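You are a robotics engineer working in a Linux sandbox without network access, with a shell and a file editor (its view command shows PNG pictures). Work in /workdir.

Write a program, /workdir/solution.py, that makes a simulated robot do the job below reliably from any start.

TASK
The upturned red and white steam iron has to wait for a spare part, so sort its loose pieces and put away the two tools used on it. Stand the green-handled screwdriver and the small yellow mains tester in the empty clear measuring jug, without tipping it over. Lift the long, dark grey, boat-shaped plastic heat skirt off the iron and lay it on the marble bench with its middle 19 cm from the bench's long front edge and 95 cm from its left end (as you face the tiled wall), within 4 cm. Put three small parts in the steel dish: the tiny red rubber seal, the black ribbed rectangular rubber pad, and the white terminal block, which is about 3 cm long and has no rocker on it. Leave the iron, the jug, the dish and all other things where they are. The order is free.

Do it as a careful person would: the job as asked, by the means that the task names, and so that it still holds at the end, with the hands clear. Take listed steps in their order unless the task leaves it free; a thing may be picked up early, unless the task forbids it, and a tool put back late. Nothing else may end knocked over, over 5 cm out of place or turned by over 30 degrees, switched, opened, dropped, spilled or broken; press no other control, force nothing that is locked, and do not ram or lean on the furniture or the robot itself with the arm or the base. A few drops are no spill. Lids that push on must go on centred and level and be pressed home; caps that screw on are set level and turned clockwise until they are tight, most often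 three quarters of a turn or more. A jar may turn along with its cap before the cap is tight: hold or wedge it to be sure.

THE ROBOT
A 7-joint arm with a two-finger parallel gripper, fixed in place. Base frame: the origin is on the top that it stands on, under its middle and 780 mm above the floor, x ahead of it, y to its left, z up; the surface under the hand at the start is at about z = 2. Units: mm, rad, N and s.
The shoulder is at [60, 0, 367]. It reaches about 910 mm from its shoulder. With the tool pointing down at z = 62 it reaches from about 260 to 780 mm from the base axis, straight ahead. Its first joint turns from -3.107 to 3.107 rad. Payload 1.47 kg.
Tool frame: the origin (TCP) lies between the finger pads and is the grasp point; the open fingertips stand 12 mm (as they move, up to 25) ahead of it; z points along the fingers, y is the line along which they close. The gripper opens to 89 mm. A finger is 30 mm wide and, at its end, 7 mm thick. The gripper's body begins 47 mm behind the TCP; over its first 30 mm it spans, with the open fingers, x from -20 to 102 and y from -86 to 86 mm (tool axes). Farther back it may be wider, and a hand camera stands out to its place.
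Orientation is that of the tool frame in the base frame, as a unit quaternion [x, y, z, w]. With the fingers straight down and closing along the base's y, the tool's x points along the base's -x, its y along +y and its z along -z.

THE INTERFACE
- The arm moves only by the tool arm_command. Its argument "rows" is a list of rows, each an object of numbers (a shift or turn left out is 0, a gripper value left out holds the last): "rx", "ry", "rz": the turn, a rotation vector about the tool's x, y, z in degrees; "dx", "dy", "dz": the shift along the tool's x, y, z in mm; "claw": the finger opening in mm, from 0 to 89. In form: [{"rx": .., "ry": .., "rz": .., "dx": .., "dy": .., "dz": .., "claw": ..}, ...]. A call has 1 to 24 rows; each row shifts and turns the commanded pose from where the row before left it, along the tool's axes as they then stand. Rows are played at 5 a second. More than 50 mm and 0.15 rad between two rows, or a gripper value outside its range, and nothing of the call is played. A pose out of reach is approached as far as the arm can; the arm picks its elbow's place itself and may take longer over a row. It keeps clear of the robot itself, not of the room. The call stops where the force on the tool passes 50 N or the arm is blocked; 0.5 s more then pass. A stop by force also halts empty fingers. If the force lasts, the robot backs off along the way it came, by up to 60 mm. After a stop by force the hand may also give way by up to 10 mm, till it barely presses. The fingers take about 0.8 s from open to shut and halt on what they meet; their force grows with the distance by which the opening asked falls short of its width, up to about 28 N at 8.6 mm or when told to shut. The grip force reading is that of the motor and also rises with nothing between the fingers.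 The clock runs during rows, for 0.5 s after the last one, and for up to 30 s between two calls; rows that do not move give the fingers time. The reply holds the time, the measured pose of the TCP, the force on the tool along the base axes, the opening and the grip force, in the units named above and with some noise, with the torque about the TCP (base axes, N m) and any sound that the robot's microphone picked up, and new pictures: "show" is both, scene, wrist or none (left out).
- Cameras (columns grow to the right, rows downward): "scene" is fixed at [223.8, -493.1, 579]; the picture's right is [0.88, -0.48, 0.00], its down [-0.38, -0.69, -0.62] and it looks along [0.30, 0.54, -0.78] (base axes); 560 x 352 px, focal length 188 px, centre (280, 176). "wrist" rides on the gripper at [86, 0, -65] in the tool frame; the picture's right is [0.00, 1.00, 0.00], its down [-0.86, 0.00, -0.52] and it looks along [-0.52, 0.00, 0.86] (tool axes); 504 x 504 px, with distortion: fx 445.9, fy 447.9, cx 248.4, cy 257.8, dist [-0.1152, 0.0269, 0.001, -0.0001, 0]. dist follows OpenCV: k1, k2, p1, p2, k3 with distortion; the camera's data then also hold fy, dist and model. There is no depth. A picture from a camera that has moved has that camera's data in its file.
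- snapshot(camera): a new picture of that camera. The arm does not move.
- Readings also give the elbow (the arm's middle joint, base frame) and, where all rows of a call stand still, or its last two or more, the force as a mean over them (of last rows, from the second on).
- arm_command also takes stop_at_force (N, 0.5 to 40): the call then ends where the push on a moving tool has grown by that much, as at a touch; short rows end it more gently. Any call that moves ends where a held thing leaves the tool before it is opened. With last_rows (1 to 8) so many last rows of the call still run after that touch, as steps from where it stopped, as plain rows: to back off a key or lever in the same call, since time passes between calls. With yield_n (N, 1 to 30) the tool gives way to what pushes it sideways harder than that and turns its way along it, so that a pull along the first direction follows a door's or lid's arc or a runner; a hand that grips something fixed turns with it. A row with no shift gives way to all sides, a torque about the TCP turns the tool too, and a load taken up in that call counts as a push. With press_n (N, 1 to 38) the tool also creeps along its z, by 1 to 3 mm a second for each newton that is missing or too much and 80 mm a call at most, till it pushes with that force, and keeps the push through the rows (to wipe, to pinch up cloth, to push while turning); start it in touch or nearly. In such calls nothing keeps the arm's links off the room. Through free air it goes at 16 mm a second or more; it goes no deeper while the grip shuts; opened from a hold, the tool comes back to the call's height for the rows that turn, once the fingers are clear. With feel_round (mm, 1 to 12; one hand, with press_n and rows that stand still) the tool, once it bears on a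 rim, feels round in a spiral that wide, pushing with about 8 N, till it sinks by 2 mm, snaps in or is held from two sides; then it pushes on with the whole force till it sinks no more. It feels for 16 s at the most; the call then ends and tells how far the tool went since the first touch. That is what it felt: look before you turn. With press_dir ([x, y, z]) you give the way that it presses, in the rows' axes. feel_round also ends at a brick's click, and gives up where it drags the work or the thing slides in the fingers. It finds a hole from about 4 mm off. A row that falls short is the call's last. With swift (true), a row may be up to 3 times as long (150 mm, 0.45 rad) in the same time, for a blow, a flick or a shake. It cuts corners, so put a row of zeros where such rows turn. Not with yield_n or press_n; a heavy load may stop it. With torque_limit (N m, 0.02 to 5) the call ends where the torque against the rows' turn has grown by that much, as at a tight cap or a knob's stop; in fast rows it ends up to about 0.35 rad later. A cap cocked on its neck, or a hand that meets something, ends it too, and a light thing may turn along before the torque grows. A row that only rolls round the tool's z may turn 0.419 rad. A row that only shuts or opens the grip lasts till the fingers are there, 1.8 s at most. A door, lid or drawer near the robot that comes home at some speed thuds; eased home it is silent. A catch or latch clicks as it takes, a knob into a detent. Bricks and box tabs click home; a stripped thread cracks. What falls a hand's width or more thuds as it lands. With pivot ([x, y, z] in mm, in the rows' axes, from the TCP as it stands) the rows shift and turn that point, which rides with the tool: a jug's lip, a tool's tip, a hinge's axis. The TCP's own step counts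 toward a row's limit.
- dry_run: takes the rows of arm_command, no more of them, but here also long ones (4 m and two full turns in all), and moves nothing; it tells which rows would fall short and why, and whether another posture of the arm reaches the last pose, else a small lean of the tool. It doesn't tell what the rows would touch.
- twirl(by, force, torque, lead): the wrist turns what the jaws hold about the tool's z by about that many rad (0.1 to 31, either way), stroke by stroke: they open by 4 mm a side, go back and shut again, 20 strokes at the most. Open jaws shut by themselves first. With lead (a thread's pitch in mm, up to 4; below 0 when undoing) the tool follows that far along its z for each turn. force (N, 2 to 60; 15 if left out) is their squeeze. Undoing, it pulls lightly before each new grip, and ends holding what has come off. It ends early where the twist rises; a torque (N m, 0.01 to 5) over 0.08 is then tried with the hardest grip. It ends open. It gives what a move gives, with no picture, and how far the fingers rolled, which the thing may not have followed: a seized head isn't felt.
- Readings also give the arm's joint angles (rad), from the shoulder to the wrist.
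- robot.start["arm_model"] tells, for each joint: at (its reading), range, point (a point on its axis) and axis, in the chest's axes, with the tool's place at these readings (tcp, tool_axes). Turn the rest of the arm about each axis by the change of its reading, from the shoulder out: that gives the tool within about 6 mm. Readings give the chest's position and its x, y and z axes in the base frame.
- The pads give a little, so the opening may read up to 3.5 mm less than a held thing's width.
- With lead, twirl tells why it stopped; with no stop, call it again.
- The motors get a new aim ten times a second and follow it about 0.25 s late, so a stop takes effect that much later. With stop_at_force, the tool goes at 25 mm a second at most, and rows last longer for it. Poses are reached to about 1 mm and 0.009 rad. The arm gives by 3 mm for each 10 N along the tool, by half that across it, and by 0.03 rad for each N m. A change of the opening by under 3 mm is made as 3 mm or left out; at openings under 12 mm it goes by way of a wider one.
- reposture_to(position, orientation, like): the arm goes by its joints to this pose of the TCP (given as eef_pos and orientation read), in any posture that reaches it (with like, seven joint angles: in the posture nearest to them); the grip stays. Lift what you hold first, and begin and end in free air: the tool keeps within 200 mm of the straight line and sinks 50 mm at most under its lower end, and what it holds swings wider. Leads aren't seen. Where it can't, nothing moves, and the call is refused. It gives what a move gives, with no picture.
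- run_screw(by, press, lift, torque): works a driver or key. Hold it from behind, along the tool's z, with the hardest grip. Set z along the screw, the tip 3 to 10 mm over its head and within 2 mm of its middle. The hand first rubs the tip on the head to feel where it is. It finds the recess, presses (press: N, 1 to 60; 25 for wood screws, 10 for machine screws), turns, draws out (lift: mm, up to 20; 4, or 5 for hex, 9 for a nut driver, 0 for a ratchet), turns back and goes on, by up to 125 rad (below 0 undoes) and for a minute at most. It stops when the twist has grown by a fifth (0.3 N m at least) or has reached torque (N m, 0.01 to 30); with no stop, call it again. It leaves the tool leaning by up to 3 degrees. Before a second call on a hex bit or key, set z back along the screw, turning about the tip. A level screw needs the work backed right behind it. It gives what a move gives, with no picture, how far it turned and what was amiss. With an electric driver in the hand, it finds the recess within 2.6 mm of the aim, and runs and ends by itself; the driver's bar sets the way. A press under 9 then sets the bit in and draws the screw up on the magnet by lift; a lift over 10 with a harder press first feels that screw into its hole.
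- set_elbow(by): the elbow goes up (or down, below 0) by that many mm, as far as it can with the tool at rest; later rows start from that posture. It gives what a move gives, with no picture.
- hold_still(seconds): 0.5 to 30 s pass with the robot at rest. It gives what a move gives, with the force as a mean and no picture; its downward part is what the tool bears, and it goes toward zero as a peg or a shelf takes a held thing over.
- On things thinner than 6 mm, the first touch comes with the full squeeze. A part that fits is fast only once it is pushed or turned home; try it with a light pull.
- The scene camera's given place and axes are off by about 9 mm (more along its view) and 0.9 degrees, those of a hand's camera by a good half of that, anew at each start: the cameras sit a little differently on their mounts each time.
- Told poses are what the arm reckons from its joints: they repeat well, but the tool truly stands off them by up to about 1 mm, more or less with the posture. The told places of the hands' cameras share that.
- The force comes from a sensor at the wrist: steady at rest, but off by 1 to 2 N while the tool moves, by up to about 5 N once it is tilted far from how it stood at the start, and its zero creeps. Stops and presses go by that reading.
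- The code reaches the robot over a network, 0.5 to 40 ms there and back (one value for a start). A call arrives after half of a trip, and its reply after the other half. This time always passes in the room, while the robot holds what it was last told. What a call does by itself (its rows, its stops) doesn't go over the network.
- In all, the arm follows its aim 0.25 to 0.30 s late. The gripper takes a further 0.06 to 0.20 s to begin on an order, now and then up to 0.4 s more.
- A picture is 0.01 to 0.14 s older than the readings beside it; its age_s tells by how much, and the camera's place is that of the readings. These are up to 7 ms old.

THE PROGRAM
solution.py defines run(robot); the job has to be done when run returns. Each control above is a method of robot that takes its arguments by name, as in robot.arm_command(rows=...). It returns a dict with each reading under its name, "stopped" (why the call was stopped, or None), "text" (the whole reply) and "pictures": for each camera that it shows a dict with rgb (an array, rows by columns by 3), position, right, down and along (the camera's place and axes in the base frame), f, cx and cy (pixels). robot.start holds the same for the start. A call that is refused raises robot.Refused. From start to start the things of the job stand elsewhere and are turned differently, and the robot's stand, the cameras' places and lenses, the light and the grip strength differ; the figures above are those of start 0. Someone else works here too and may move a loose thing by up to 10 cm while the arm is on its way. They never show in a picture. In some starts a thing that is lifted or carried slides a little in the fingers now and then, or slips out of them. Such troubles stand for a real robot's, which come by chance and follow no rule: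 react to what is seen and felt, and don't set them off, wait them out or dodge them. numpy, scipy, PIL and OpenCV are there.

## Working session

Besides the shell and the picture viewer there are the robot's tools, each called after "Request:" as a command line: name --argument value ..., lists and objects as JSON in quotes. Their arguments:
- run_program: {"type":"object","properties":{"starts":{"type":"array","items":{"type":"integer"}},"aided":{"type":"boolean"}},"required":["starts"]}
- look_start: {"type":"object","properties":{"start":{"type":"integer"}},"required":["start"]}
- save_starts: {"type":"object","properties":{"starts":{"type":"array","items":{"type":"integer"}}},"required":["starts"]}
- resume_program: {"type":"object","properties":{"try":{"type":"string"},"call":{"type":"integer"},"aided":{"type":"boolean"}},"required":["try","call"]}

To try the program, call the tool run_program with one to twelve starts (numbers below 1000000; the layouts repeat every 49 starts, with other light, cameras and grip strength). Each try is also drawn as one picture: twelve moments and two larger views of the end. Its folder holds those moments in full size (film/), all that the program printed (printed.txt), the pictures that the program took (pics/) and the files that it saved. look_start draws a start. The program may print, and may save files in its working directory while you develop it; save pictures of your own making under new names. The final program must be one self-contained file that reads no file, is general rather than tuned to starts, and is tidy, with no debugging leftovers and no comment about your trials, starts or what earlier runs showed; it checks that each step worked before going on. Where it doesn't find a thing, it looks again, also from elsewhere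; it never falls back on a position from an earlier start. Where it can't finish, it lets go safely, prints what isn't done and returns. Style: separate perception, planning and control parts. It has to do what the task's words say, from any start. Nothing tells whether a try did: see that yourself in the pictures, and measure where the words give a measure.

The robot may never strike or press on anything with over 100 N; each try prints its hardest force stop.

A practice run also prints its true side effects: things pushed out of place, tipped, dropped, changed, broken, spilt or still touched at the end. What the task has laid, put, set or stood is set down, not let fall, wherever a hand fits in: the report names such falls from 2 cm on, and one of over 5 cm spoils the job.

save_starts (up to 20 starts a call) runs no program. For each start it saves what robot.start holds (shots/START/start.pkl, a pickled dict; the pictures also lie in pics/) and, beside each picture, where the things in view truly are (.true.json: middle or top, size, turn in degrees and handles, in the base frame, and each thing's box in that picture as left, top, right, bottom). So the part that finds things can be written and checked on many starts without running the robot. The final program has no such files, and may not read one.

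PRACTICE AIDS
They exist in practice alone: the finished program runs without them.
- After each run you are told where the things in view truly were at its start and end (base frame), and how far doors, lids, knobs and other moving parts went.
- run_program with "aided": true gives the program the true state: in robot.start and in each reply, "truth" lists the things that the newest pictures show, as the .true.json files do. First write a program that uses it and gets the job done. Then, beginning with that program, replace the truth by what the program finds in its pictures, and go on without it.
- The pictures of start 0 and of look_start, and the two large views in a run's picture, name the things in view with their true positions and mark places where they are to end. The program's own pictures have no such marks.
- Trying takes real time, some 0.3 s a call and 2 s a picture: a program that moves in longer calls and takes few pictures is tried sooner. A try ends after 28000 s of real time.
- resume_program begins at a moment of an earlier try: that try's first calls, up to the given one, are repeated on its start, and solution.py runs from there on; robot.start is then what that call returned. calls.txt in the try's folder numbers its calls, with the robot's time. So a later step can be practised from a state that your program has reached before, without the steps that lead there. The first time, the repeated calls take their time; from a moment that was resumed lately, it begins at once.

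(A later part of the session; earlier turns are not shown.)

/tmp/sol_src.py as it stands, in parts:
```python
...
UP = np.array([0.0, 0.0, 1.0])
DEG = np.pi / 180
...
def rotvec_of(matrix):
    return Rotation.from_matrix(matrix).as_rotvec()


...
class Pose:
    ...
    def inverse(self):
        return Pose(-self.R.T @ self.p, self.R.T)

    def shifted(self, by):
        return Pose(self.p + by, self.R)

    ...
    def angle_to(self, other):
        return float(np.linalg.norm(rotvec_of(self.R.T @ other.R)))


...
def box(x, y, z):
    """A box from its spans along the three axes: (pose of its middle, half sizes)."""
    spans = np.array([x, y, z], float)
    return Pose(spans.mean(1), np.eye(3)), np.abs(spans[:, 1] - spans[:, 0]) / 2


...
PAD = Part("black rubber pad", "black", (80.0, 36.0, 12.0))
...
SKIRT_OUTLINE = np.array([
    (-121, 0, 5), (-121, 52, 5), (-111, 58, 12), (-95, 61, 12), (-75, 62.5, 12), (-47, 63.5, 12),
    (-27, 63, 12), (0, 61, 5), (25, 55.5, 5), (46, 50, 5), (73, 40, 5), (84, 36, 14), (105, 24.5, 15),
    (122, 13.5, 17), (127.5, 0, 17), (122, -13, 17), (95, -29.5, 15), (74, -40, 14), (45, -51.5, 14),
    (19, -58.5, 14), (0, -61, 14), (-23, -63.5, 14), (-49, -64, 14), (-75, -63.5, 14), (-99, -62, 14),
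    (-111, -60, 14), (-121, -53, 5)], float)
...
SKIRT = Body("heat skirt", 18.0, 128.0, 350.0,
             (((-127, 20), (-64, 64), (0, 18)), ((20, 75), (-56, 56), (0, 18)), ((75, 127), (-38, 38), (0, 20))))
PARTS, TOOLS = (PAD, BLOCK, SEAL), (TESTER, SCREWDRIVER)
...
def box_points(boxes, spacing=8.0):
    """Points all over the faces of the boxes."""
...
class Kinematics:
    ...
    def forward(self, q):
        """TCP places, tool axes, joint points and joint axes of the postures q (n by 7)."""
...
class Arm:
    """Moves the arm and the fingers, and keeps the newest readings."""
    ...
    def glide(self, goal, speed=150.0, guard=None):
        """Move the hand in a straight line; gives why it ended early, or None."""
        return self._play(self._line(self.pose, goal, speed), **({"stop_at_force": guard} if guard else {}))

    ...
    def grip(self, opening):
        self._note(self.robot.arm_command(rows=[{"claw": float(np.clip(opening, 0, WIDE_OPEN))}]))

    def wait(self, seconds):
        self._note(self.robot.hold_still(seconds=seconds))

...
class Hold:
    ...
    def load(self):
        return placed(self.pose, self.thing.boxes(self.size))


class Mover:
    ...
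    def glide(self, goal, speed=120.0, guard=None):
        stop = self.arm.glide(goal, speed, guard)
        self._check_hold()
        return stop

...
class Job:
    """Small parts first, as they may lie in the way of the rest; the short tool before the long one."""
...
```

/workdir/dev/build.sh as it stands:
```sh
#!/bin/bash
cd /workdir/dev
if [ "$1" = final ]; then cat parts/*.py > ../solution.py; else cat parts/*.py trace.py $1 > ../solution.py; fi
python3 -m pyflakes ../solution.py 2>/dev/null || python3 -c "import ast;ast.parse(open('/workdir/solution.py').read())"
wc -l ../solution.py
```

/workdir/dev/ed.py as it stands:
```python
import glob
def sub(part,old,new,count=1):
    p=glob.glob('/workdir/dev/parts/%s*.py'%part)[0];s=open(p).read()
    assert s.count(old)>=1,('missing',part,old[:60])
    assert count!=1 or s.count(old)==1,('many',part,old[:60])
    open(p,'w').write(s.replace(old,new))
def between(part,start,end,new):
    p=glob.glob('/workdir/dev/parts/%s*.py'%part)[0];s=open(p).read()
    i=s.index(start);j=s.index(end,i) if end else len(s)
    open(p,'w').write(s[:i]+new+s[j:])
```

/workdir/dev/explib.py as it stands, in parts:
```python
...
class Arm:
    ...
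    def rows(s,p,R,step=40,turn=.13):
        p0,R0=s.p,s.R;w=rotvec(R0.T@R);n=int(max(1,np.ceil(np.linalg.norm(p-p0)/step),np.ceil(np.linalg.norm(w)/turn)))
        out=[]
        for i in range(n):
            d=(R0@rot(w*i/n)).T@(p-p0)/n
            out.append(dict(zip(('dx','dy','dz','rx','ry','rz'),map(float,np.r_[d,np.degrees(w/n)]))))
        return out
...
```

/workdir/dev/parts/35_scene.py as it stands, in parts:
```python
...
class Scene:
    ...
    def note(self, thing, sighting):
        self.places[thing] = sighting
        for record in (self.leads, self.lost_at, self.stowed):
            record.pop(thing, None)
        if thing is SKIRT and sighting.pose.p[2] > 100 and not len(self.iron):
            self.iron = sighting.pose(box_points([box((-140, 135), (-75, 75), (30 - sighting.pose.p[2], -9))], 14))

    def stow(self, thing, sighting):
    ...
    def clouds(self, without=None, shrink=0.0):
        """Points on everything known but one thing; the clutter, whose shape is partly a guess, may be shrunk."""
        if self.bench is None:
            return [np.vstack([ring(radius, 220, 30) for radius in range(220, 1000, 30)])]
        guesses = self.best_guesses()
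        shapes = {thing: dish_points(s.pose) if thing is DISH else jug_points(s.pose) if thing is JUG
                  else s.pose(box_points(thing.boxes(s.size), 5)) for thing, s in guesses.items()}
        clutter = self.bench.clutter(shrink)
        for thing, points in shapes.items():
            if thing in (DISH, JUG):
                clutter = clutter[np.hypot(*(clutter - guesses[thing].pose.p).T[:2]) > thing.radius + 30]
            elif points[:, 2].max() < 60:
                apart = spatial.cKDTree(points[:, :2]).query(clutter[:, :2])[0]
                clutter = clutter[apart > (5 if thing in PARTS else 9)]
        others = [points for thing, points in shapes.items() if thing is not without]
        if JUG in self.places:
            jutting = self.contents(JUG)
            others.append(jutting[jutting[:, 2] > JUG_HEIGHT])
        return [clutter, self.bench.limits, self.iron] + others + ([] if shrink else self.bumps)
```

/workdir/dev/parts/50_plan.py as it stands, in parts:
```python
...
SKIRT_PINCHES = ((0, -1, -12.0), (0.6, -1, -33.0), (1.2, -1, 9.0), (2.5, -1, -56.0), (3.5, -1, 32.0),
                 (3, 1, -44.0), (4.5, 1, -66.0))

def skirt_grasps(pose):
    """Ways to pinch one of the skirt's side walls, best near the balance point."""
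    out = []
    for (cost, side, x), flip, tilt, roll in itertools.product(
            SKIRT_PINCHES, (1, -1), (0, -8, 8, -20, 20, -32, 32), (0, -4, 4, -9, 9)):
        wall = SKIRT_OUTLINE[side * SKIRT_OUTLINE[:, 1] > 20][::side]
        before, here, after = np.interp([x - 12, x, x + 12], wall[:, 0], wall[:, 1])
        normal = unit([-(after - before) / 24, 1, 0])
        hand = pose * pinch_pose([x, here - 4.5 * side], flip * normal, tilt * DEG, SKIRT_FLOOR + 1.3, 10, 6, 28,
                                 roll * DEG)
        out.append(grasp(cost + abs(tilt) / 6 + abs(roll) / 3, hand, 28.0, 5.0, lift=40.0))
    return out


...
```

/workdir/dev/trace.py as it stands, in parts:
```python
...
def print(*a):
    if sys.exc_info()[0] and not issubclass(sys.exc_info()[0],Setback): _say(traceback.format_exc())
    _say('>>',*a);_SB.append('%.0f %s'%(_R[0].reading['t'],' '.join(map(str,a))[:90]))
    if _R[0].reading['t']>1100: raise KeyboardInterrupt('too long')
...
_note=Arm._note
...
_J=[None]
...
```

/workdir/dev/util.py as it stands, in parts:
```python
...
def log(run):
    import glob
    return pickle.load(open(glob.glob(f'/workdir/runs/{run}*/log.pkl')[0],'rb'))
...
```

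```bash
cd /workdir/dev; python - <<'E'
from ed import *
sub('50','''                 (3, 1, -44.0), (4.5, 1, -66.0))''','''                 (5, 1, -52.0), (5.5, 1, -66.0))''')
sub('50','''        wall = SKIRT_OUTLINE[side * SKIRT_OUTLINE[:, 1] > 20][::side]
''','''        if side > 0 and (abs(tilt) > 8 or roll):        # the lower wall holds only in a square grip
            continue
        wall = SKIRT_OUTLINE[side * SKIRT_OUTLINE[:, 1] > 20][::side]
''')
sub('35','''            self.iron = sighting.pose(box_points([box((-140, 135), (-75, 75), (30 - sighting.pose.p[2], -9))], 14))
''','''            foot = 30 - sighting.pose.p[2]
            body, heel = box((-140, 135), (-80, 75), (foot, -9)), box((-172, -140), (-85, 40), (foot, 6))
            self.iron = sighting.pose(box_points([body, heel], 14))
''')
sub('35','''            elif points[:, 2].max() < 60:
                apart = spatial.cKDTree(points[:, :2]).query(clutter[:, :2])[0]
                clutter = clutter[apart > (5 if thing in PARTS else 9)]
''','''            elif points[:, 2].min() < 100:
                apart = spatial.cKDTree(points[:, :2]).query(clutter[:, :2])[0]
                under = (clutter[:, 2] < points[:, 2].min() - 4) & (thing is SKIRT)
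                clutter = clutter[under | (apart > (5 if thing in PARTS else 9 if thing in TOOLS else 22))]
''')
E
sed -n 100,151p parts/20_bench.py; sed -n 60,100p trace.py
cat > e12.py <<'E'

# ---- test only: open the fingers for a moment part of the way through the skirt's carry
_D={}
_swing0=Arm.swing
def _swing_drop(self,K,q):
    h=_J[0].mover.hold
    if h and h.thing is SKIRT and not _D.get('done'):
        if 'left' not in _D:
            _D['left']=20+(int(abs(self.robot.start['pictures']['scene']['rgb'].astype(int).sum()))%1000)/1000*430;builtins.print('drop at',_D['left'])
        qs=np.linspace(self.q,q,200);P=K.forward(qs)[0];s=np.r_[0,np.cumsum(np.linalg.norm(np.diff(P,axis=0),axis=1))]
        if s[-1]>_D['left']:
            _D['done']=1
            n=int(max(s[-1]/45,K.pose(qs[0]).angle_to(K.pose(q))/0.13))+1
            idx=np.linspace(0,199,n+1).astype(int)[1:];poses=[K.pose(qs[i]) for i in idx];rows=[];k=0
            for i,last,pose in zip(idx,[self.pose]+poses,poses):
                st=last.inverse()*pose
                r=dict(zip(("dx","dy","dz","rx","ry","rz"),map(float,[*st.p,*rotvec_of(st.R)/DEG])))
                if s[i]>_D['left']: k+=1;r['claw']=16.
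                rows.append(r)
                if k==3: break
            self._note(self.robot.arm_command(rows=rows[:24]));self.wait(0.7);self.grip(0)
            return 'left'
        _D['left']-=s[-1]
    return _swing0(self,K,q)
Arm.swing=_swing_drop
Job.THINGS=(PAD,SKIRT)
E
./build.sh e12.py
```

```text
class Bench:
    """The bench's front edge and left corner, the dark mat, and what stands out from the mat."""

    LEVELS = (14.0, 20.0, 26.0, 32.0, 38.0)
    BARE_DEPTH, UNCHARTED_HEIGHT = 560.0, 300.0     # beside the mat, the hand keeps high from this depth on

    def __init__(self, edge, bare, views):
        self.edge, self.corner = edge, None
        self.mat_corner = np.array([find_mat_start(edge, bare, views), bare])
        self.chart = Chart(edge, self.mat_corner + (28, 16), (1100, 960), 4.0)
        self.seen = np.zeros((len(self.LEVELS),) + self.chart.shape, np.float32)
        self.open = np.zeros_like(self.seen)
        left = self.mat_corner[0] - 40
        self.limits = edge(box_points([box((-300, 1000), (WORK_DEPTH, WORK_DEPTH), (0, 800)),
                                       box((left - 350, left), (self.BARE_DEPTH + 40, WORK_DEPTH),
                                           (0, self.UNCHARTED_HEIGHT))], 30))
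        for view in views:
            self.add(view)

    def add(self, view):
        """Count where the view sees through to the mat; older views count for a little less."""
        dark = mat_coloured(view)
        for level, seen, free in zip(self.LEVELS, self.seen, self.open):
            pixels = view.project(self.chart.at(level))
            shown = view.contains(pixels)
            seen[shown] = 0.97 * seen[shown] + 1
            free[shown] = 0.97 * free[shown] + read_at(dark, pixels)[shown]

    def _into_mat(self, point):
        return float((self.edge.inverse()(point)[:2] - self.mat_corner).min())

    def ground(self, point):
        """The height of the mat or the marble under the point."""
        return MAT_TOP * (self._into_mat(point) > 0)

    def on_marble(self, point):
        return -15 < self.edge.inverse()(point)[1] < self.BARE_DEPTH and self._into_mat(point) < 16

    def clutter(self, shrink=0.0):
        """Points round whatever hides the mat from every side: low at its outline, higher farther in."""
        solid = ndimage.binary_fill_holes(((self.seen > 0) & (self.open < 0.18 * self.seen)).any(0))
        labels, _ = ndimage.label(solid, np.ones((3, 3)))
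        solid &= np.bincount(labels.ravel())[labels] * self.chart.step ** 2 > 4000
        depth = ndimage.distance_transform_edt(solid) * self.chart.step - shrink
        solid &= depth > 0
        top = self.chart.ground + np.clip(18 + 0.6 * depth, 48, 125)[..., None] * UP
        outline = solid & (depth < 1.5 * self.chart.step)
        return np.vstack([top[::2, ::2][solid[::2, ::2]]] + [self.chart.at(z)[outline] for z in (12, 24, 36, 48)])


    import sys
    if sys._getframe(1).f_code.co_name=='swing': _say('  !! refused; glide from',_f(self.q/DEG),'to',_f(poses[-1].p))
    return _play(self,poses,**k)
Arm._play=_pl
_wrap(Mover,'_follow',lambda s,r,route:None if r else '  !! off posture %s want %s'%(_f(s.arm.q/DEG),_f(route[-1]/DEG)))
_note=Arm._note
def _nt(self,r):
    st=_note(self,r)
    if st and 'as was asked' not in st: _say('  !! stop',st[:90],_f(self.pose.p),'f',self.reading['force'])
    return st
Arm._note=_nt
_J=[None]
def run(robot):
    j=_J[0]=Job(robot);_R[0]=j.mover.arm
    for t in robot.start.get('truth') or []: _T[t['name']]=t
    try: j.run()
    except BaseException: _say(traceback.format_exc());_SB.append(traceback.format_exc()[-300:])
    builtins.print(' | '.join(_SB[:6]+['...%d'%len(_SB)]+_SB[-2:] if len(_SB)>8 else _SB),'cpu %.0f'%time.process_time())
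    _say('cpu %.0f'%time.process_time(),'mount',j.lookout.mount.error.round(1))
    pickle.dump(dict(log=_LOG,start={k:v for k,v in robot.start.items() if k!='pictures'}),open('log.pkl','wb'))
2284 ../solution.py
```

Request:
run_program --starts '[15,18,17,22,29,30,36,33]' --aided true

```text
start 15: the program ran to its end; ended at 111 s after 82 calls; force stops 0; side effects: iron heat skirt was let fall 2 cm into its place; picture: runs/027_start15/film.png
truly, at the start (base frame, mm): green screwdriver middle [443.0, 70.0, 17.0], turned 90.0 degrees; measuring jug middle [893.0, -75.0, 75.0], turned 0.0 degrees; yellow mains tester middle [725.0, -71.0, 9.0], turned 0.0 degrees; iron heat skirt middle [584.0, 332.0, 161.0], turned 147.0 degrees; bench front strip top [700.0, -243.0, 0.0], turned 0.0 degrees; red steam seal middle [749.0, 120.0, 6.0], turned -36.0 degrees; steel parts dish middle [580.0, -47.0, 23.0], turned 92.0 degrees; black ribbed rubber pad middle [584.0, -281.0, 6.0], turned -172.0 degrees; terminal block middle [769.0, 62.0, 8.0], turned -61.0 degrees; skirt's neutral contact middle [649.0, 266.0, 153.0], slid to -0.0 (shut 0.0, open 2.0); large fibre router back antenna middle [420.0, 424.0, 90.0], turned to 17.7 degrees (shut 18.0, open 95.0); skirt's live contact middle [670.0, 300.0, 153.0], slid to -0.0 (shut 0.0, open 2.0); bit case lid middle [450.0, 229.0, 39.0], turned to -0.0 degrees (shut 0.0, open 165.0); steam iron housing middle [616.0, 351.0, 87.0], turned 156.0 degrees; round modem antenna middle [485.0, 554.0, 143.0], turned to 85.1 degrees (shut 85.0, open 95.0); screwdriver bit case middle [442.0, 226.0, 30.0], turned 27.0 degrees
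truly, at the end (base frame, mm): green screwdriver middle [443.0, 70.0, 17.0], turned 90.0 degrees; measuring jug middle [893.0, -75.0, 75.0], turned 0.0 degrees; yellow mains tester middle [725.0, -71.0, 9.0], turned 0.0 degrees; iron heat skirt middle [586.0, 334.0, 161.0], turned 147.0 degrees; bench front strip top [700.0, -243.0, 0.0], turned 0.0 degrees; steel parts dish middle [580.0, -47.0, 23.0], turned 92.0 degrees; black ribbed rubber pad middle [602.0, -50.0, 22.0], turned -90.0 degrees; terminal block middle [769.0, 62.0, 8.0], turned -61.0 degrees; skirt's live contact middle [672.0, 302.0, 153.0], slid to -0.0 (shut 0.0, open 2.0); steam iron housing middle [616.0, 351.0, 87.0], turned 156.0 degrees; braided iron cord middle [594.0, 347.0, 45.0]; wrapped wire coil middle [691.0, 508.0, 88.0], turned 0.0 degrees; ceramic bead middle [714.0, 406.0, 29.0], turned 47.0 degrees; ceramic bead middle [734.0, 406.0, 29.0], turned 12.0 degrees; iron plug middle [485.0, 386.0, 46.0], turned -124.0 degrees; round modem antenna middle [485.0, 554.0, 143.0], turned to 85.1 degrees (shut 85.0, open 95.0)
truly, parts that move: skirt's neutral contact slides from 0 (shut) to 2 (open) mm: -0 at the start, -0 to -0 on the way, -0 at the end; large fibre router back antenna turns from 18 (shut) to 95 (open) degrees: 17.7 at the start, 17.7 to 17.7 on the way, 17.7 at the end; skirt's live contact slides from 0 (shut) to 2 (open) mm: -0 at the start, -0 to -0 on the way, -0 at the end; bit case lid turns from 0 (shut) to 165 (open) degrees: -0 at the start, -0 to -0 on the way, -0 at the end; round modem antenna turns from 85 (shut) to 95 (open) degrees: 85.1 at the start, 85.1 to 85.1 on the way, 85.1 at the end; steel terminal screw turns from 0 (shut) to 1080 (open) degrees: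 0 at the start, 0 to 0 on the way, 0 at the end; pliers handle turns from 0 (shut) to 32 (open) degrees: 0 at the start, 0 to 0 on the way, 0 at the end; brass terminal screw turns from 0 (shut) to 1080 (open) degrees: 360 at the start, 360 to 360 on the way, 360 at the end
109 the heat skirt slipped from the fingers | 111 the arm was stopped on its way (the held thing left the tool; the commanded pose is now th | 111 the heat skirt was not found | 111 the heat skirt was not found | 111 the steel dish was not found | 111 the steel dish was not found | ...23 | 111 Not done: the black rubber pad is not seen in its place. | 111 Not done: the heat skirt is not seen in its place. cpu 430

start 18: the program ran to its end; ended at 173 s after 122 calls; force stops 0; side effects: none; picture: runs/027_start18/film.png
truly, at the start (base frame, mm): green screwdriver middle [443.0, 70.0, 17.0], turned 90.0 degrees; measuring jug middle [893.0, -75.0, 75.0], turned 0.0 degrees; yellow mains tester middle [725.0, -71.0, 9.0], turned 0.0 degrees; iron heat skirt middle [584.0, 332.0, 161.0], turned 147.0 degrees; bench front strip top [700.0, -243.0, 0.0], turned 0.0 degrees; red steam seal middle [761.0, 8.0, 6.0], turned 173.0 degrees; steel parts dish middle [560.0, -20.0, 23.0], turned 0.0 degrees; black ribbed rubber pad middle [632.0, -199.0, 6.0], turned 158.0 degrees; terminal block middle [674.0, 45.0, 8.0], turned 80.0 degrees; large fibre router front antenna middle [179.0, 264.0, 58.0], turned to 4.4 degrees (shut 4.0, open 95.0)
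truly, at the end (base frame, mm): green screwdriver middle [443.0, 70.0, 17.0], turned 90.0 degrees; measuring jug middle [893.0, -75.0, 75.0], turned 0.0 degrees; yellow mains tester middle [725.0, -71.0, 9.0], turned 0.0 degrees; iron heat skirt middle [602.0, -187.0, 13.0], turned 1.0 degrees; bench front strip top [700.0, -243.0, 0.0], turned 0.0 degrees; red steam seal middle [761.0, 8.0, 6.0], turned 173.0 degrees; steel parts dish middle [560.0, -20.0, 23.0], turned 0.0 degrees; black ribbed rubber pad middle [581.0, -21.0, 22.0], turned -90.0 degrees; terminal block middle [674.0, 45.0, 8.0], turned 80.0 degrees; skirt's neutral contact middle [512.0, -168.0, 5.0], slid to -0.0 (shut 0.0, open 2.0); iron heel cover middle [588.0, 184.0, 34.0], turned -171.0 degrees; bit case lid middle [450.0, 229.0, 39.0], turned to -0.0 degrees (shut 0.0, open 165.0); screwdriver bit case middle [441.0, 226.0, 30.0], turned 27.0 degrees; iron soleplate middle [685.0, 162.0, 35.0], turned -122.0 degrees; steam iron housing middle [616.0, 351.0, 87.0], turned 156.0 degrees
truly, parts that move: large fibre router front antenna turns from 4 (shut) to 95 (open) degrees: 4.4 at the start, 4.4 to 4.4 on the way, 4.4 at the end; skirt's neutral contact slides from 0 (shut) to 2 (open) mm: -0 at the start, -0 to -0 on the way, -0 at the end; bit case lid turns from 0 (shut) to 165 (open) degrees: -0 at the start, -0 to -0 on the way, -0 at the end; skirt's live contact slides from 0 (shut) to 2 (open) mm: -0 at the start, -0 to -0 on the way, -0 at the end; large fibre router back antenna turns from 18 (shut) to 95 (open) degrees: 17.7 at the start, 17.7 to 17.7 on the way, 17.7 at the end; round modem antenna turns from 85 (shut) to 95 (open) degrees: 85.1 at the start, 85.1 to 85.1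 on the way, 85.1 at the end; steel terminal screw turns from 0 (shut) to 1080 (open) degrees: 0 at the start, 0 to 0 on the way, 0 at the end; pliers handle turns from 0 (shut) to 32 (open) degrees: 0 at the start, 0 to 0 on the way, 0 at the end
drop at 143.83999999999997
117 the heat skirt slipped from the fingers | 173 All is put away. cpu 31

start 17: the program ran to its end; ended at 381 s after 266 calls; force stops 0; side effects: none; picture: runs/027_start17/film.png
truly, at the start (base frame, mm): green screwdriver middle [363.0, 89.0, 17.0], turned 45.0 degrees; measuring jug middle [579.0, -331.0, 75.0], turned -45.0 degrees; yellow mains tester middle [463.0, -209.0, 9.0], turned -45.0 degrees; iron heat skirt middle [648.0, 175.0, 161.0], turned 102.0 degrees; bench front strip top [323.0, -313.0, 0.0], turned -45.0 degrees; red steam seal middle [515.0, -62.0, 6.0], turned -168.0 degrees; steel parts dish middle [382.0, -57.0, 23.0], turned -45.0 degrees; black ribbed rubber pad middle [532.0, -449.0, 6.0], turned 6.0 degrees; terminal block middle [602.0, -87.0, 8.0], turned 6.0 degrees; skirt's neutral contact middle [647.0, 83.0, 153.0], slid to -0.0 (shut 0.0, open 2.0); skirt's live contact middle [686.0, 92.0, 153.0], slid to -0.0 (shut 0.0, open 2.0); large fibre router back antenna middle [597.0, 356.0, 90.0], turned to 17.7 degrees (shut 18.0, open 95.0); bit case lid middle [480.0, 197.0, 39.0], turned to -0.0 degrees (shut 0.0, open 165.0); screwdriver bit case middle [472.0, 201.0, 30.0], turned -18.0 degrees; steam iron housing middle [684.0, 166.0, 87.0], turned 111.0 degrees; skirt screw middle [538.0, 313.0, 30.0], turned -150.0 degrees
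truly, at the end (base frame, mm): green screwdriver middle [363.0, 89.0, 17.0], turned 45.0 degrees; measuring jug middle [579.0, -331.0, 75.0], turned -45.0 degrees; yellow mains tester middle [463.0, -209.0, 9.0], turned -45.0 degrees; iron heat skirt middle [583.0, -60.0, 48.0], turned 67.0 degrees; bench front strip top [323.0, -313.0, 0.0], turned -45.0 degrees; red steam seal middle [515.0, -62.0, 6.0], turned -168.0 degrees; steel parts dish middle [382.0, -57.0, 23.0], turned -45.0 degrees; black ribbed rubber pad middle [404.0, -57.0, 22.0], turned 90.0 degrees; skirt's neutral contact middle [531.0, -131.0, 20.0], slid to -0.0 (shut 0.0, open 2.0); iron heel cover middle [556.0, 70.0, 34.0], turned -67.0 degrees; iron soleplate middle [599.0, -15.0, 35.0], turned -168.0 degrees; bit case lid middle [480.0, 197.0, 39.0], turned to -0.0 degrees (shut 0.0, open 165.0); screwdriver bit case middle [472.0, 201.0, 30.0], turned -18.0 degrees; steam iron housing middle [684.0, 166.0, 87.0], turned 111.0 degrees; braided iron cord middle [665.0, 179.0, 45.0]; long red screwdriver middle [725.0, -41.0, 36.0], turned -43.0 degrees
truly, parts that move: skirt's neutral contact slides from 0 (shut) to 2 (open) mm: -0 at the start, -0 to -0 on the way, -0 at the end; skirt's live contact slides from 0 (shut) to 2 (open) mm: -0 at the start, -0 to -0 on the way, -0 at the end; large fibre router back antenna turns from 18 (shut) to 95 (open) degrees: 17.7 at the start, 17.7 to 17.7 on the way, 17.7 at the end; bit case lid turns from 0 (shut) to 165 (open) degrees: -0 at the start, -0 to -0 on the way, -0 at the end; round modem antenna turns from 85 (shut) to 95 (open) degrees: 85.1 at the start, 85.1 to 85.1 on the way, 85.1 at the end; steel terminal screw turns from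 0 (shut) to 1080 (open) degrees: 0 at the start, 0 to 0 on the way, -0 at the end; brass terminal screw turns from 0 (shut) to 1080 (open) degrees: 360 at the start, 360 to 360 on the way, 360 at the end; top right small parts cabinet drawer slides from 0 (shut) to 125 (open) mm: 0 at the start, 0 to 0 on the way, 0 at the end
drop at 260.37
133 the heat skirt slipped from the fingers | 162 there is no clear way to go | 199 the fingers did not close on the heat skirt, but to 0 mm | 218 the fingers met something over the heat skirt | 241 the fingers met something over the heat skirt | 263 the fingers met something over the heat skirt | ...13 | 378 the heat skirt is no longer where it was | 381 Not done: the heat skirt is not seen in its place. cpu 78

start 22: the program ran to its end; ended at 203 s after 144 calls; force stops 0; side effects: none; picture: runs/027_start22/film.png
truly, at the start (base frame, mm): green screwdriver middle [363.0, 90.0, 17.0], turned 45.0 degrees; measuring jug middle [579.0, -331.0, 75.0], turned -45.0 degrees; yellow mains tester middle [463.0, -209.0, 9.0], turned -45.0 degrees; iron heat skirt middle [648.0, 175.0, 161.0], turned 102.0 degrees; bench front strip top [323.0, -313.0, 0.0], turned -45.0 degrees; red steam seal middle [545.0, -82.0, 6.0], turned 175.0 degrees; steel parts dish middle [349.0, -70.0, 23.0], turned -136.0 degrees; black ribbed rubber pad middle [467.0, -462.0, 6.0], turned 137.0 degrees; terminal block middle [553.0, -184.0, 8.0], turned 9.0 degrees
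truly, at the end (base frame, mm): green screwdriver middle [363.0, 90.0, 17.0], turned 45.0 degrees; measuring jug middle [579.0, -331.0, 75.0], turned -45.0 degrees; yellow mains tester middle [463.0, -209.0, 9.0], turned -45.0 degrees; iron heat skirt middle [283.0, -213.0, 13.0], turned 128.0 degrees; bench front strip top [323.0, -313.0, 0.0], turned -45.0 degrees; red steam seal middle [545.0, -82.0, 6.0], turned 175.0 degrees; steel parts dish middle [349.0, -70.0, 23.0], turned -136.0 degrees; black ribbed rubber pad middle [371.0, -69.0, 22.0], turned -90.0 degrees; terminal block middle [553.0, -184.0, 8.0], turned 9.0 degrees; iron heel cover middle [555.0, 70.0, 34.0], turned -67.0 degrees; skirt's live contact middle [355.0, -271.0, 5.0], slid to -0.0 (shut 0.0, open 2.0); skirt's neutral contact middle [323.0, -296.0, 5.0], slid to -0.0 (shut 0.0, open 2.0); iron soleplate middle [599.0, -15.0, 35.0], turned -168.0 degrees; bit case lid middle [480.0, 197.0, 39.0], turned to -0.0 degrees (shut 0.0, open 165.0); screwdriver bit case middle [472.0, 201.0, 30.0], turned -18.0 degrees; steam iron housing middle [683.0, 166.0, 87.0], turned 111.0 degrees
truly, parts that move: steel terminal screw turns from 0 (shut) to 1080 (open) degrees: 0 at the start, 0 to 0 on the way, 0 at the end; brass terminal screw turns from 0 (shut) to 1080 (open) degrees: 360 at the start, 360 to 360 on the way, 360 at the end; large fibre router back antenna turns from 18 (shut) to 95 (open) degrees: 17.7 at the start, 17.7 to 17.7 on the way, 17.7 at the end; round modem antenna turns from 85 (shut) to 95 (open) degrees: 85.1 at the start, 85.1 to 85.1 on the way, 85.1 at the end; bit case lid turns from 0 (shut) to 165 (open) degrees: -0 at the start, -0 to -0 on the way, -0 at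 the end; skirt's neutral contact slides from 0 (shut) to 2 (open) mm: -0 at the start, -0 to -0 on the way, -0 at the end; skirt's live contact slides from 0 (shut) to 2 (open) mm: -0 at the start, -0 to -0 on the way, -0 at the end; top right small parts cabinet drawer slides from 0 (shut) to 125 (open) mm: 0 at the start, 0 to 0 on the way, 0 at the end
drop at 30.32
73 the fingers met something over the black rubber pad | 152 the heat skirt slipped from the fingers | 202 All is put away. cpu 35

start 29: the program ran to its end; ended at 168 s after 118 calls; force stops 0; side effects: none; picture: runs/027_start29/film.png
truly, at the start (base frame, mm): green screwdriver middle [393.0, 70.0, 17.0], turned 90.0 degrees; measuring jug middle [843.0, -75.0, 75.0], turned 0.0 degrees; yellow mains tester middle [675.0, -71.0, 9.0], turned 0.0 degrees; iron heat skirt middle [534.0, 332.0, 161.0], turned 147.0 degrees; bench front strip top [650.0, -243.0, 0.0], turned 0.0 degrees; red steam seal middle [727.0, -52.0, 6.0], turned 0.0 degrees; steel parts dish middle [510.0, -20.0, 23.0], turned 0.0 degrees; black ribbed rubber pad middle [696.0, -324.0, 6.0], turned -125.0 degrees; terminal block middle [632.0, 65.0, 8.0], turned 167.0 degrees; skirt's neutral contact middle [599.0, 266.0, 153.0], slid to -0.0 (shut 0.0, open 2.0); bit case lid middle [400.0, 229.0, 39.0], turned to -0.0 degrees (shut 0.0, open 165.0); screwdriver bit case middle [392.0, 226.0, 30.0], turned 27.0 degrees; skirt's live contact middle [620.0, 300.0, 153.0], slid to -0.0 (shut 0.0, open 2.0); small screw middle [454.0, 194.0, 29.0], turned -150.0 degrees; black cord clamp middle [467.0, 250.0, 29.0], turned 41.0 degrees; iron heel cover middle [543.0, 192.0, 34.0], turned -22.0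 degrees
truly, at the end (base frame, mm): green screwdriver middle [393.0, 70.0, 17.0], turned 90.0 degrees; measuring jug middle [843.0, -75.0, 75.0], turned 0.0 degrees; yellow mains tester middle [691.0, -71.0, 9.0], turned 180.0 degrees; iron heat skirt middle [551.0, -180.0, 13.0], turned 0.0 degrees; bench front strip top [650.0, -243.0, 0.0], turned 0.0 degrees; red steam seal middle [727.0, -52.0, 6.0], turned 0.0 degrees; steel parts dish middle [510.0, -20.0, 23.0], turned 0.0 degrees; black ribbed rubber pad middle [532.0, -20.0, 22.0], turned -90.0 degrees; terminal block middle [632.0, 65.0, 8.0], turned 167.0 degrees; skirt's neutral contact middle [461.0, -160.0, 5.0], slid to -0.0 (shut 0.0, open 2.0); iron heel cover middle [543.0, 192.0, 34.0], turned -22.0 degrees; skirt's live contact middle [461.0, -200.0, 5.0], slid to -0.0 (shut 0.0, open 2.0); screwdriver bit case middle [392.0, 226.0, 30.0], turned 27.0 degrees; iron soleplate middle [635.0, 163.0, 35.0], turned -123.0 degrees; steam iron housing middle [566.0, 350.0, 87.0], turned 155.0 degrees
truly, parts that move: skirt's neutral contact slides from 0 (shut) to 2 (open) mm: -0 at the start, -0 to -0 on the way, -0 at the end; bit case lid turns from 0 (shut) to 165 (open) degrees: -0 at the start, -0 to -0 on the way, -0 at the end; skirt's live contact slides from 0 (shut) to 2 (open) mm: -0 at the start, -0 to -0 on the way, -0 at the end; round modem antenna turns from 85 (shut) to 95 (open) degrees: 85.1 at the start, 85.1 to 85.1 on the way, 85.1 at the end; large fibre router back antenna turns from 18 (shut) to 95 (open) degrees: 17.7 at the start, 17.7 to 17.7 on the way, 17.7 at the end; pliers handle turns from 0 (shut) to 32 (open) degrees: 0 at the start, 0 to 0 on the way, 0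 at the end; brass terminal screw turns from 0 (shut) to 1080 (open) degrees: 360 at the start, 360 to 360 on the way, 360 at the end
drop at 449.57
119 the heat skirt slipped from the fingers | 168 All is put away. cpu 31

start 30: the program ran to its end; ended at 185 s after 124 calls; force stops 0; side effects: none; picture: runs/027_start30/film.png
truly, at the start (base frame, mm): green screwdriver middle [193.0, 320.0, 17.0], turned 90.0 degrees; measuring jug middle [643.0, 175.0, 75.0], turned 0.0 degrees; yellow mains tester middle [475.0, 179.0, 9.0], turned 0.0 degrees; iron heat skirt middle [334.0, 582.0, 161.0], turned 147.0 degrees; bench front strip top [450.0, 7.0, 0.0], turned 0.0 degrees; red steam seal middle [330.0, 306.0, 6.0], turned -10.0 degrees; steel parts dish middle [256.0, 209.0, 23.0], turned 180.0 degrees; black ribbed rubber pad middle [578.0, -14.0, 6.0], turned 139.0 degrees; terminal block middle [402.0, 257.0, 8.0], turned -21.0 degrees; skirt's neutral contact middle [399.0, 516.0, 153.0], slid to -0.0 (shut 0.0, open 2.0); bit case lid middle [200.0, 479.0, 39.0], turned to -0.0 degrees (shut 0.0, open 165.0); screwdriver bit case middle [192.0, 476.0, 30.0], turned 27.0 degrees; small screw middle [254.0, 444.0, 29.0], turned -150.0 degrees; skirt's live contact middle [420.0, 550.0, 153.0], slid to -0.0 (shut 0.0, open 2.0); black cord clamp middle [267.0, 500.0, 29.0], turned 41.0 degrees; large fibre router front antenna middle [-71.0, 514.0, 58.0], turned to 4.4 degrees (shut 4.0, open 95.0)
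truly, at the end (base frame, mm): green screwdriver middle [193.0, 320.0, 17.0], turned 90.0 degrees; measuring jug middle [643.0, 175.0, 75.0], turned 0.0 degrees; yellow mains tester middle [475.0, 179.0, 9.0], turned 0.0 degrees; iron heat skirt middle [351.0, 44.0, 13.0], turned 173.0 degrees; bench front strip top [450.0, 7.0, 0.0], turned 0.0 degrees; red steam seal middle [330.0, 306.0, 6.0], turned -10.0 degrees; steel parts dish middle [256.0, 209.0, 23.0], turned 180.0 degrees; black ribbed rubber pad middle [279.0, 207.0, 22.0], turned 90.0 degrees; terminal block middle [402.0, 257.0, 8.0], turned -21.0 degrees; iron heel cover middle [343.0, 442.0, 34.0], turned -22.0 degrees; small screw middle [254.0, 444.0, 29.0], turned -150.0 degrees; iron soleplate middle [435.0, 413.0, 35.0], turned -123.0 degrees; bit case lid middle [200.0, 479.0, 39.0], turned to -0.0 degrees (shut 0.0, open 165.0); screwdriver bit case middle [192.0, 476.0, 30.0], turned 27.0 degrees
truly, parts that move: skirt's neutral contact slides from 0 (shut) to 2 (open) mm: -0 at the start, -0 to -0 on the way, -0 at the end; bit case lid turns from 0 (shut) to 165 (open) degrees: -0 at the start, -0 to -0 on the way, -0 at the end; skirt's live contact slides from 0 (shut) to 2 (open) mm: -0 at the start, -0 to -0 on the way, -0 at the end; large fibre router front antenna turns from 4 (shut) to 95 (open) degrees: 4.4 at the start, 4.4 to 4.4 on the way, 4.4 at the end; steel terminal screw turns from 0 (shut) to 1080 (open) degrees: 0 at the start, 0 to 0 on the way, 0 at the end; brass terminal screw turns from 0 (shut) to 1080 (open) degrees: 360 at the start, 360 to 360 on the way, 360 at the end; large fibre router back antenna turns from 18 (shut) to 95 (open) degrees: 17.7 at the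 start, 17.7 to 17.7 on the way, 17.7 at the end; round modem antenna turns from 85 (shut) to 95 (open) degrees: 85.1 at the start, 85.1 to 85.1 on the way, 85.1 at the end
drop at 216.51000000000002
133 the heat skirt slipped from the fingers | 185 All is put away. cpu 33

start 36: the program ran to its end; ended at 265 s after 177 calls; force stops 0; side effects: none; picture: runs/027_start36/film.png
truly, at the start (base frame, mm): green screwdriver middle [193.0, 320.0, 17.0], turned 90.0 degrees; measuring jug middle [643.0, 175.0, 75.0], turned 0.0 degrees; yellow mains tester middle [475.0, 179.0, 9.0], turned 0.0 degrees; iron heat skirt middle [334.0, 582.0, 161.0], turned 147.0 degrees; bench front strip top [450.0, 7.0, 0.0], turned 0.0 degrees; red steam seal middle [415.0, 318.0, 6.0], turned 16.0 degrees; steel parts dish middle [310.0, 230.0, 23.0], turned 0.0 degrees; black ribbed rubber pad middle [347.0, 62.0, 6.0], turned -73.0 degrees; terminal block middle [534.0, 316.0, 8.0], turned 151.0 degrees
truly, at the end (base frame, mm): green screwdriver middle [193.0, 320.0, 17.0], turned 90.0 degrees; measuring jug middle [643.0, 175.0, 75.0], turned 0.0 degrees; yellow mains tester middle [475.0, 179.0, 9.0], turned 0.0 degrees; iron heat skirt middle [346.0, 53.0, 13.0], turned 175.0 degrees; bench front strip top [450.0, 7.0, 0.0], turned 0.0 degrees; red steam seal middle [415.0, 318.0, 6.0], turned 16.0 degrees; steel parts dish middle [310.0, 230.0, 23.0], turned 0.0 degrees; black ribbed rubber pad middle [320.0, 248.0, 22.0], turned -30.0 degrees; iron heel cover middle [343.0, 442.0, 34.0], turned -76.0 degrees; iron soleplate middle [435.0, 413.0, 35.0], turned -123.0 degrees; small screw middle [254.0, 444.0, 29.0], turned -150.0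 degrees; bit case lid middle [200.0, 479.0, 39.0], turned to -0.0 degrees (shut 0.0, open 165.0); screwdriver bit case middle [192.0, 476.0, 30.0], turned 27.0 degrees; steam iron housing middle [366.0, 601.0, 87.0], turned 156.0 degrees
truly, parts that move: skirt's neutral contact slides from 0 (shut) to 2 (open) mm: -0 at the start, -0 to -0 on the way, -0 at the end; skirt's live contact slides from 0 (shut) to 2 (open) mm: -0 at the start, -0 to -0 on the way, -0 at the end; bit case lid turns from 0 (shut) to 165 (open) degrees: -0 at the start, -0 to -0 on the way, -0 at the end; large fibre router back antenna turns from 18 (shut) to 95 (open) degrees: 17.7 at the start, 17.7 to 17.7 on the way, 17.7 at the end; steel terminal screw turns from 0 (shut) to 1080 (open) degrees: 0 at the start, 0 to 0 on the way, 0 at the end; brass terminal screw turns from 0 (shut) to 1080 (open) degrees: 360 at the start, 360 to 360 on the way, 360 at the end; pliers handle turns from 0 (shut) to 32 (open) degrees: 0 at the start, 0 to 0 on the way, 0 at the end; round modem antenna turns from 85 (shut) to 95 (open) degrees: 85.1 at the start, 85.1 to 85.1 on the way, 85.1 at the end
drop at 152.87
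63 the black rubber pad slipped from the fingers | 84 the fingers did not close on the black rubber pad, but to 0 mm | 174 the heat skirt slipped from the fingers | 199 there is no clear way to go | 265 All is put away. cpu 52

start 33: the program ran to its end; ended at 210 s after 145 calls; force stops 0; side effects: none; picture: runs/027_start33/film.png
truly, at the start (base frame, mm): green screwdriver middle [393.0, 70.0, 17.0], turned 90.0 degrees; measuring jug middle [843.0, -75.0, 75.0], turned 0.0 degrees; yellow mains tester middle [675.0, -71.0, 9.0], turned 0.0 degrees; iron heat skirt middle [534.0, 332.0, 161.0], turned 147.0 degrees; bench front strip top [650.0, -243.0, 0.0], turned 0.0 degrees; red steam seal middle [679.0, 50.0, 6.0], turned -154.0 degrees; steel parts dish middle [510.0, -20.0, 23.0], turned 0.0 degrees; black ribbed rubber pad middle [471.0, -336.0, 6.0], turned 71.0 degrees; terminal block middle [729.0, 42.0, 8.0], turned -17.0 degrees; skirt's neutral contact middle [599.0, 266.0, 153.0], slid to -0.0 (shut 0.0, open 2.0); bit case lid middle [400.0, 229.0, 39.0], turned to -0.0 degrees (shut 0.0, open 165.0); large fibre router back antenna middle [370.0, 424.0, 90.0], turned to 17.7 degrees (shut 18.0, open 95.0); skirt's live contact middle [620.0, 300.0, 153.0], slid to -0.0 (shut 0.0, open 2.0); screwdriver bit case middle [392.0, 226.0, 30.0], turned 27.0 degrees; small screw middle [454.0, 194.0, 29.0], turned -150.0 degrees; black cord clamp middle [467.0, 250.0, 29.0], turned 41.0 degrees
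truly, at the end (base frame, mm): green screwdriver middle [393.0, 70.0, 17.0], turned 90.0 degrees; measuring jug middle [843.0, -75.0, 75.0], turned 0.0 degrees; yellow mains tester middle [675.0, -71.0, 9.0], turned 0.0 degrees; iron heat skirt middle [544.0, -178.0, 13.0], turned 0.0 degrees; bench front strip top [650.0, -243.0, 0.0], turned 0.0 degrees; red steam seal middle [679.0, 50.0, 6.0], turned -154.0 degrees; steel parts dish middle [510.0, -20.0, 23.0], turned 0.0 degrees; black ribbed rubber pad middle [530.0, -17.0, 22.0], turned 90.0 degrees; terminal block middle [743.0, 42.0, 8.0], turned -6.0 degrees; skirt's neutral contact middle [455.0, -157.0, 5.0], slid to -0.0 (shut 0.0, open 2.0); iron heel cover middle [543.0, 192.0, 34.0], turned -22.0 degrees; skirt's live contact middle [455.0, -197.0, 5.0], slid to -0.0 (shut 0.0, open 2.0); bit case lid middle [400.0, 229.0, 39.0], turned to -0.0 degrees (shut 0.0, open 165.0); screwdriver bit case middle [392.0, 226.0, 30.0], turned 27.0 degrees; iron soleplate middle [635.0, 163.0, 35.0], turned -123.0 degrees; steam iron housing middle [566.0, 351.0, 87.0], turned 156.0 degrees
truly, parts that move: skirt's neutral contact slides from 0 (shut) to 2 (open) mm: -0 at the start, -0 to -0 on the way, -0 at the end; bit case lid turns from 0 (shut) to 165 (open) degrees: -0 at the start, -0 to -0 on the way, -0 at the end; large fibre router back antenna turns from 18 (shut) to 95 (open) degrees: 17.7 at the start, 17.7 to 17.7 on the way, 17.7 at the end; skirt's live contact slides from 0 (shut) to 2 (open) mm: -0 at the start, -0 to -0 on the way, -0 at the end; round modem antenna turns from 85 (shut) to 95 (open) degrees: 85.1 at the start, 85.1 to 85.1 on the way, 85.1 at the end; pliers handle turns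 from 0 (shut) to 32 (open) degrees: 0 at the start, 0 to 0 on the way, 0 at the end; steel terminal screw turns from 0 (shut) to 1080 (open) degrees: 0 at the start, 0 to 0 on the way, 0 at the end; brass terminal screw turns from 0 (shut) to 1080 (open) degrees: 360 at the start, 360 to 360 on the way, 360 at the end
drop at 418.61
113 the heat skirt slipped from the fingers | 141 the heat skirt slipped from the fingers | 165 the heat skirt slipped from the fingers | 210 All is put away. cpu 35
```

```bash
cd /workdir/dev; c(){ awk -v a=$2 -v b=$3 '$1>=a && $1<=b' ../runs/027_start$1/trace.txt | grep -v "skirt error\|no view\|grasps 0" | cut -c1-135; echo; }; c 15 100 111 | head -9; c 17 133 265; c 33 113 180; c 36 175 245; python - <<'E'
from harness import *
L=pickle.load(open('/workdir/runs/027_start17/log.pkl','rb'))
print([(i,e['truth']['iron heat skirt']['centre'],e['truth']['iron heat skirt']['yaw'],e['truth']['iron heat skirt']['tilt']) for i,e in enumerate(L['log']) if 22<i<36 and i%2 and 'iron heat skirt' in e['truth']])
E
```

```text
  102   follow #19: (584 327 149) 147° m0.16 ERR (-0 -5) 
  107   down p(626 369 177) z(-1 1 -100) x(89 -46 -2) c2.6 q(33 48 -0 58 1 74 59) short 0.6 
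  109 >> the heat skirt slipped from the fingers
  110   !! stop the held thing left the tool; the commanded pose is now the measured one (626 369 216) f [-0.1, -0.2, 0.3]
  111 >> the arm was stopped on its way (the held thing left the tool; the commanded pose is now the measured one)
  111 leads heat skirt:  [8s]
  111 leads heat skirt:  [7s]
  111 leads white terminal block:  
  111 leads red rubber seal:  
  133   !! stop the held thing left the tool; the commanded pose is now the measured one (668 -38 228) f [-0.8, -1.0, -0.9]
  133 >> the heat skirt slipped from the fingers
  141 sight heat skirt #23 x2: (586 -56 40) 69° m0.46 ERR (-0 3) [5s]
  141   grasps 3 (0, 4.0, 0.3) 
  155   follow #24: (586 -57 40) 70° m0.46 ERR (0 2) 
  160   down p(636 -89 68) z(4 7 -100) x(-24 -97 -8) c3.9 q(-10 33 -1 103 7 43 89) short -0.8 
  162   holds w 4.1 
  162 >> there is no clear way to go
  169   down p(636 -89 68) z(4 7 -100) x(-24 -97 -8) c3.9 q(-10 33 -1 103 7 43 89) short 0.2 
  182 sight heat skirt #26 x2: (585 -49 26) 67° m0.45 ERR (-0 6) 
  182   grasps 3 (0, 4.0, 0.3) 
  191   follow #27: (585 -52 26) 66° m0.45 ERR (0 3) 
  195   down p(525 -85 74) z(-35 21 -91) x(-39 -92 -6) c8.6 q(-14 38 -1 93 7 73 94) short 0.1 
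  199 >> the fingers did not close on the heat skirt, but to 0 mm
  207 sight heat skirt #29 x2: (592 -49 -25) 62° m0.58 ERR (7 6) 
  207   grasps 3 (0, 4.0, 0.3) 
  214   follow #30: (593 -47 -25) 63° m0.58 ERR (8 8) 
  217   down p(622 -127 2) z(-3 13 -99) x(-47 -88 -10) c7.3 q(-15 44 -1 96 11 44 95) short 53.1 
  218 >> the fingers met something over the heat skirt
  223 sight steel dish #31 x1: (383 -56 2) 0° m-0.08 ERR (1 1) 
  223   in dish #31 black: (22 1 14) m0.13 
  231 sight heat skirt #33 x2: (591 -53 -22) 61° m0.56 ERR (7 5) 
  231   grasps 3 (0, 4.0, 0.3) 
  237   follow #34: (594 -53 -22) 61° m0.56 ERR (10 5) 
  240   down p(621 -130 7) z(-5 -3 -100) x(-49 -87 5) c8.5 q(-12 42 0 99 -4 42 110) short 51.1 
  241 >> the fingers met something over the heat skirt
  249 sight heat skirt #36 x2: (584 -56 13) 67° m0.52 ERR (-0 2) 
  249   grasps 3 (0, 4.0, 0.3) 
  256   follow #37: (581 -56 13) 69° m0.52 ERR (-3 2) 
  262   down p(513 -94 41) z(-14 28 -95) x(-33 -92 -22) c8.3 q(-17 29 -2 114 18 51 78) short 11.7 
  263 >> the fingers met something over the heat skirt

  113   !! stop stopped in row 3: the held thing left the tool; the commanded pose is now the measured one (577 373 215) f [-0.4, -0.1,
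  113 >> the heat skirt slipped from the fingers
  121 sight heat skirt #21 x2: (535 331 148) 146° m0.26 ERR (0 1) 
  121   grasps 3 (0, 4.0, 0.3) 
  127   follow #22: (537 330 148) 146° m0.26 ERR (2 -0) 
  132   down p(579 372 176) z(0 -1 -100) x(88 -47 1) c1.7 q(36 37 0 77 -1 67 64) short -0.2 
  135   holds w 4.4 
  141 >> the heat skirt slipped from the fingers
  149 sight heat skirt #24 x2: (661 -26 13) 69° m0.12 ERR (-0 1) 
  149   grasps 3 (0, 4.0, 0.3) 
  156   follow #25: (661 -28 13) 70° m0.12 ERR (-0 -1) 
  162   down p(700 -81 49) z(15 11 -98) x(-30 -94 -15) c4.1 q(-9 41 -1 95 13 37 90) short -0.2 
  165   !! stop stopped in row 3: the held thing left the tool; the commanded pose is now the measured one (700 -81 90) f [0.3, -0.4, -
  165 >> the heat skirt slipped from the fingers
  172 sight heat skirt #27 x2: (665 -27 12) 68° m0.09 ERR (1 1) 
  172   grasps 3 (0, 4.0, 0.3) 
  179   follow #28: (664 -28 12) 69° m0.09 ERR (0 -0) 

  182 sight heat skirt #25 x2: (434 442 43) 156° m0.22 ERR (1 2) [6s]
  182   grasps 3 (0, 4.0, 0.3) 
  192   follow #26: (435 443 43) 156° m0.22 ERR (2 3) 
  197   down p(459 368 72) z(-2 -0 -100) x(92 -39 -2) c8.3 q(43 28 -0 110 1 44 65) short 0.4 
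  199   holds w 3.5 
  199 >> there is no clear way to go
  206   down p(459 368 72) z(-2 -0 -100) x(92 -39 -2) c8.3 q(43 28 -0 110 1 44 65) short 0.3 
  217 sight heat skirt #28 x2: (433 449 42) 158° m0.26 ERR (0 3) [5s]
  217   grasps 3 (0, 4.0, 0.3) 
  227   follow #29: (434 449 42) 158° m0.26 ERR (1 3) 
  232   down p(462 376 72) z(-6 -3 -100) x(94 -35 -4) c8.6 q(43 32 -0 103 1 49 62) short 0.2 
  234   holds w 3.5 

[(23, [586.0, -59.0, 48.0], 70.0, 15), (25, [585.0, -55.0, 49.0], 67.0, 15), (27, [585.0, -55.0, 49.0], 67.0, 15), (29, [585.0, -55.0, 49.0], 67.0, 15), (31, [584.0, -58.0, 49.0], 67.0, 15), (33, [584.0, -58.0, 49.0], 67.0, 15), (35, [584.0, -58.0, 49.0], 67.0, 15)]
```

```bash
cd /workdir/dev; awk '$1>=95 && $1<=113' ../runs/027_start33/trace.txt | cut -c1-120 | head -6;  awk '$2>=108 && $2<=114' ../runs/027_start33/calls.txt | tr '\n' ';'; cat > e10.py <<'E'

def run(robot):
    arm=Arm(robot);_R[0]=arm
    a=arm.pose;out=[(arm.opening,arm.reading['grip_force'])]
    for s in (5,10,15,20,25,30,35,40):
        st=arm.glide(a.shifted(s*UP),70.)
        out.append((s,st and st[-60:-40],arm.reading['force'][2],arm.reading['grip_force'],arm.opening))
    builtins.print(out)
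E
./build.sh e10.py
```

```text
   98 sight heat skirt #18 x2: (536 333 144) 147° m0.18 ERR (2 1) 
   98   skirt error 529 
   98   grasps 3 (0, 4.0, 0.3) 
  105   follow #19: (536 333 144) 147° m0.18 ERR (2 1) 
  110   down p(576 373 175) z(2 5 -100) x(89 -45 0) c1.6 q(35 34 -0 83 2 61 62) short 0.8 
  113   !! stop stopped in row 3: the held thing left the tool; the commanded pose is now the measured one (577 373 215)
75 109.0 s arm_command;76 110.3 s arm_command;77 111.7 s arm_command;78 113.0 s arm_command;2266 ../solution.py
```

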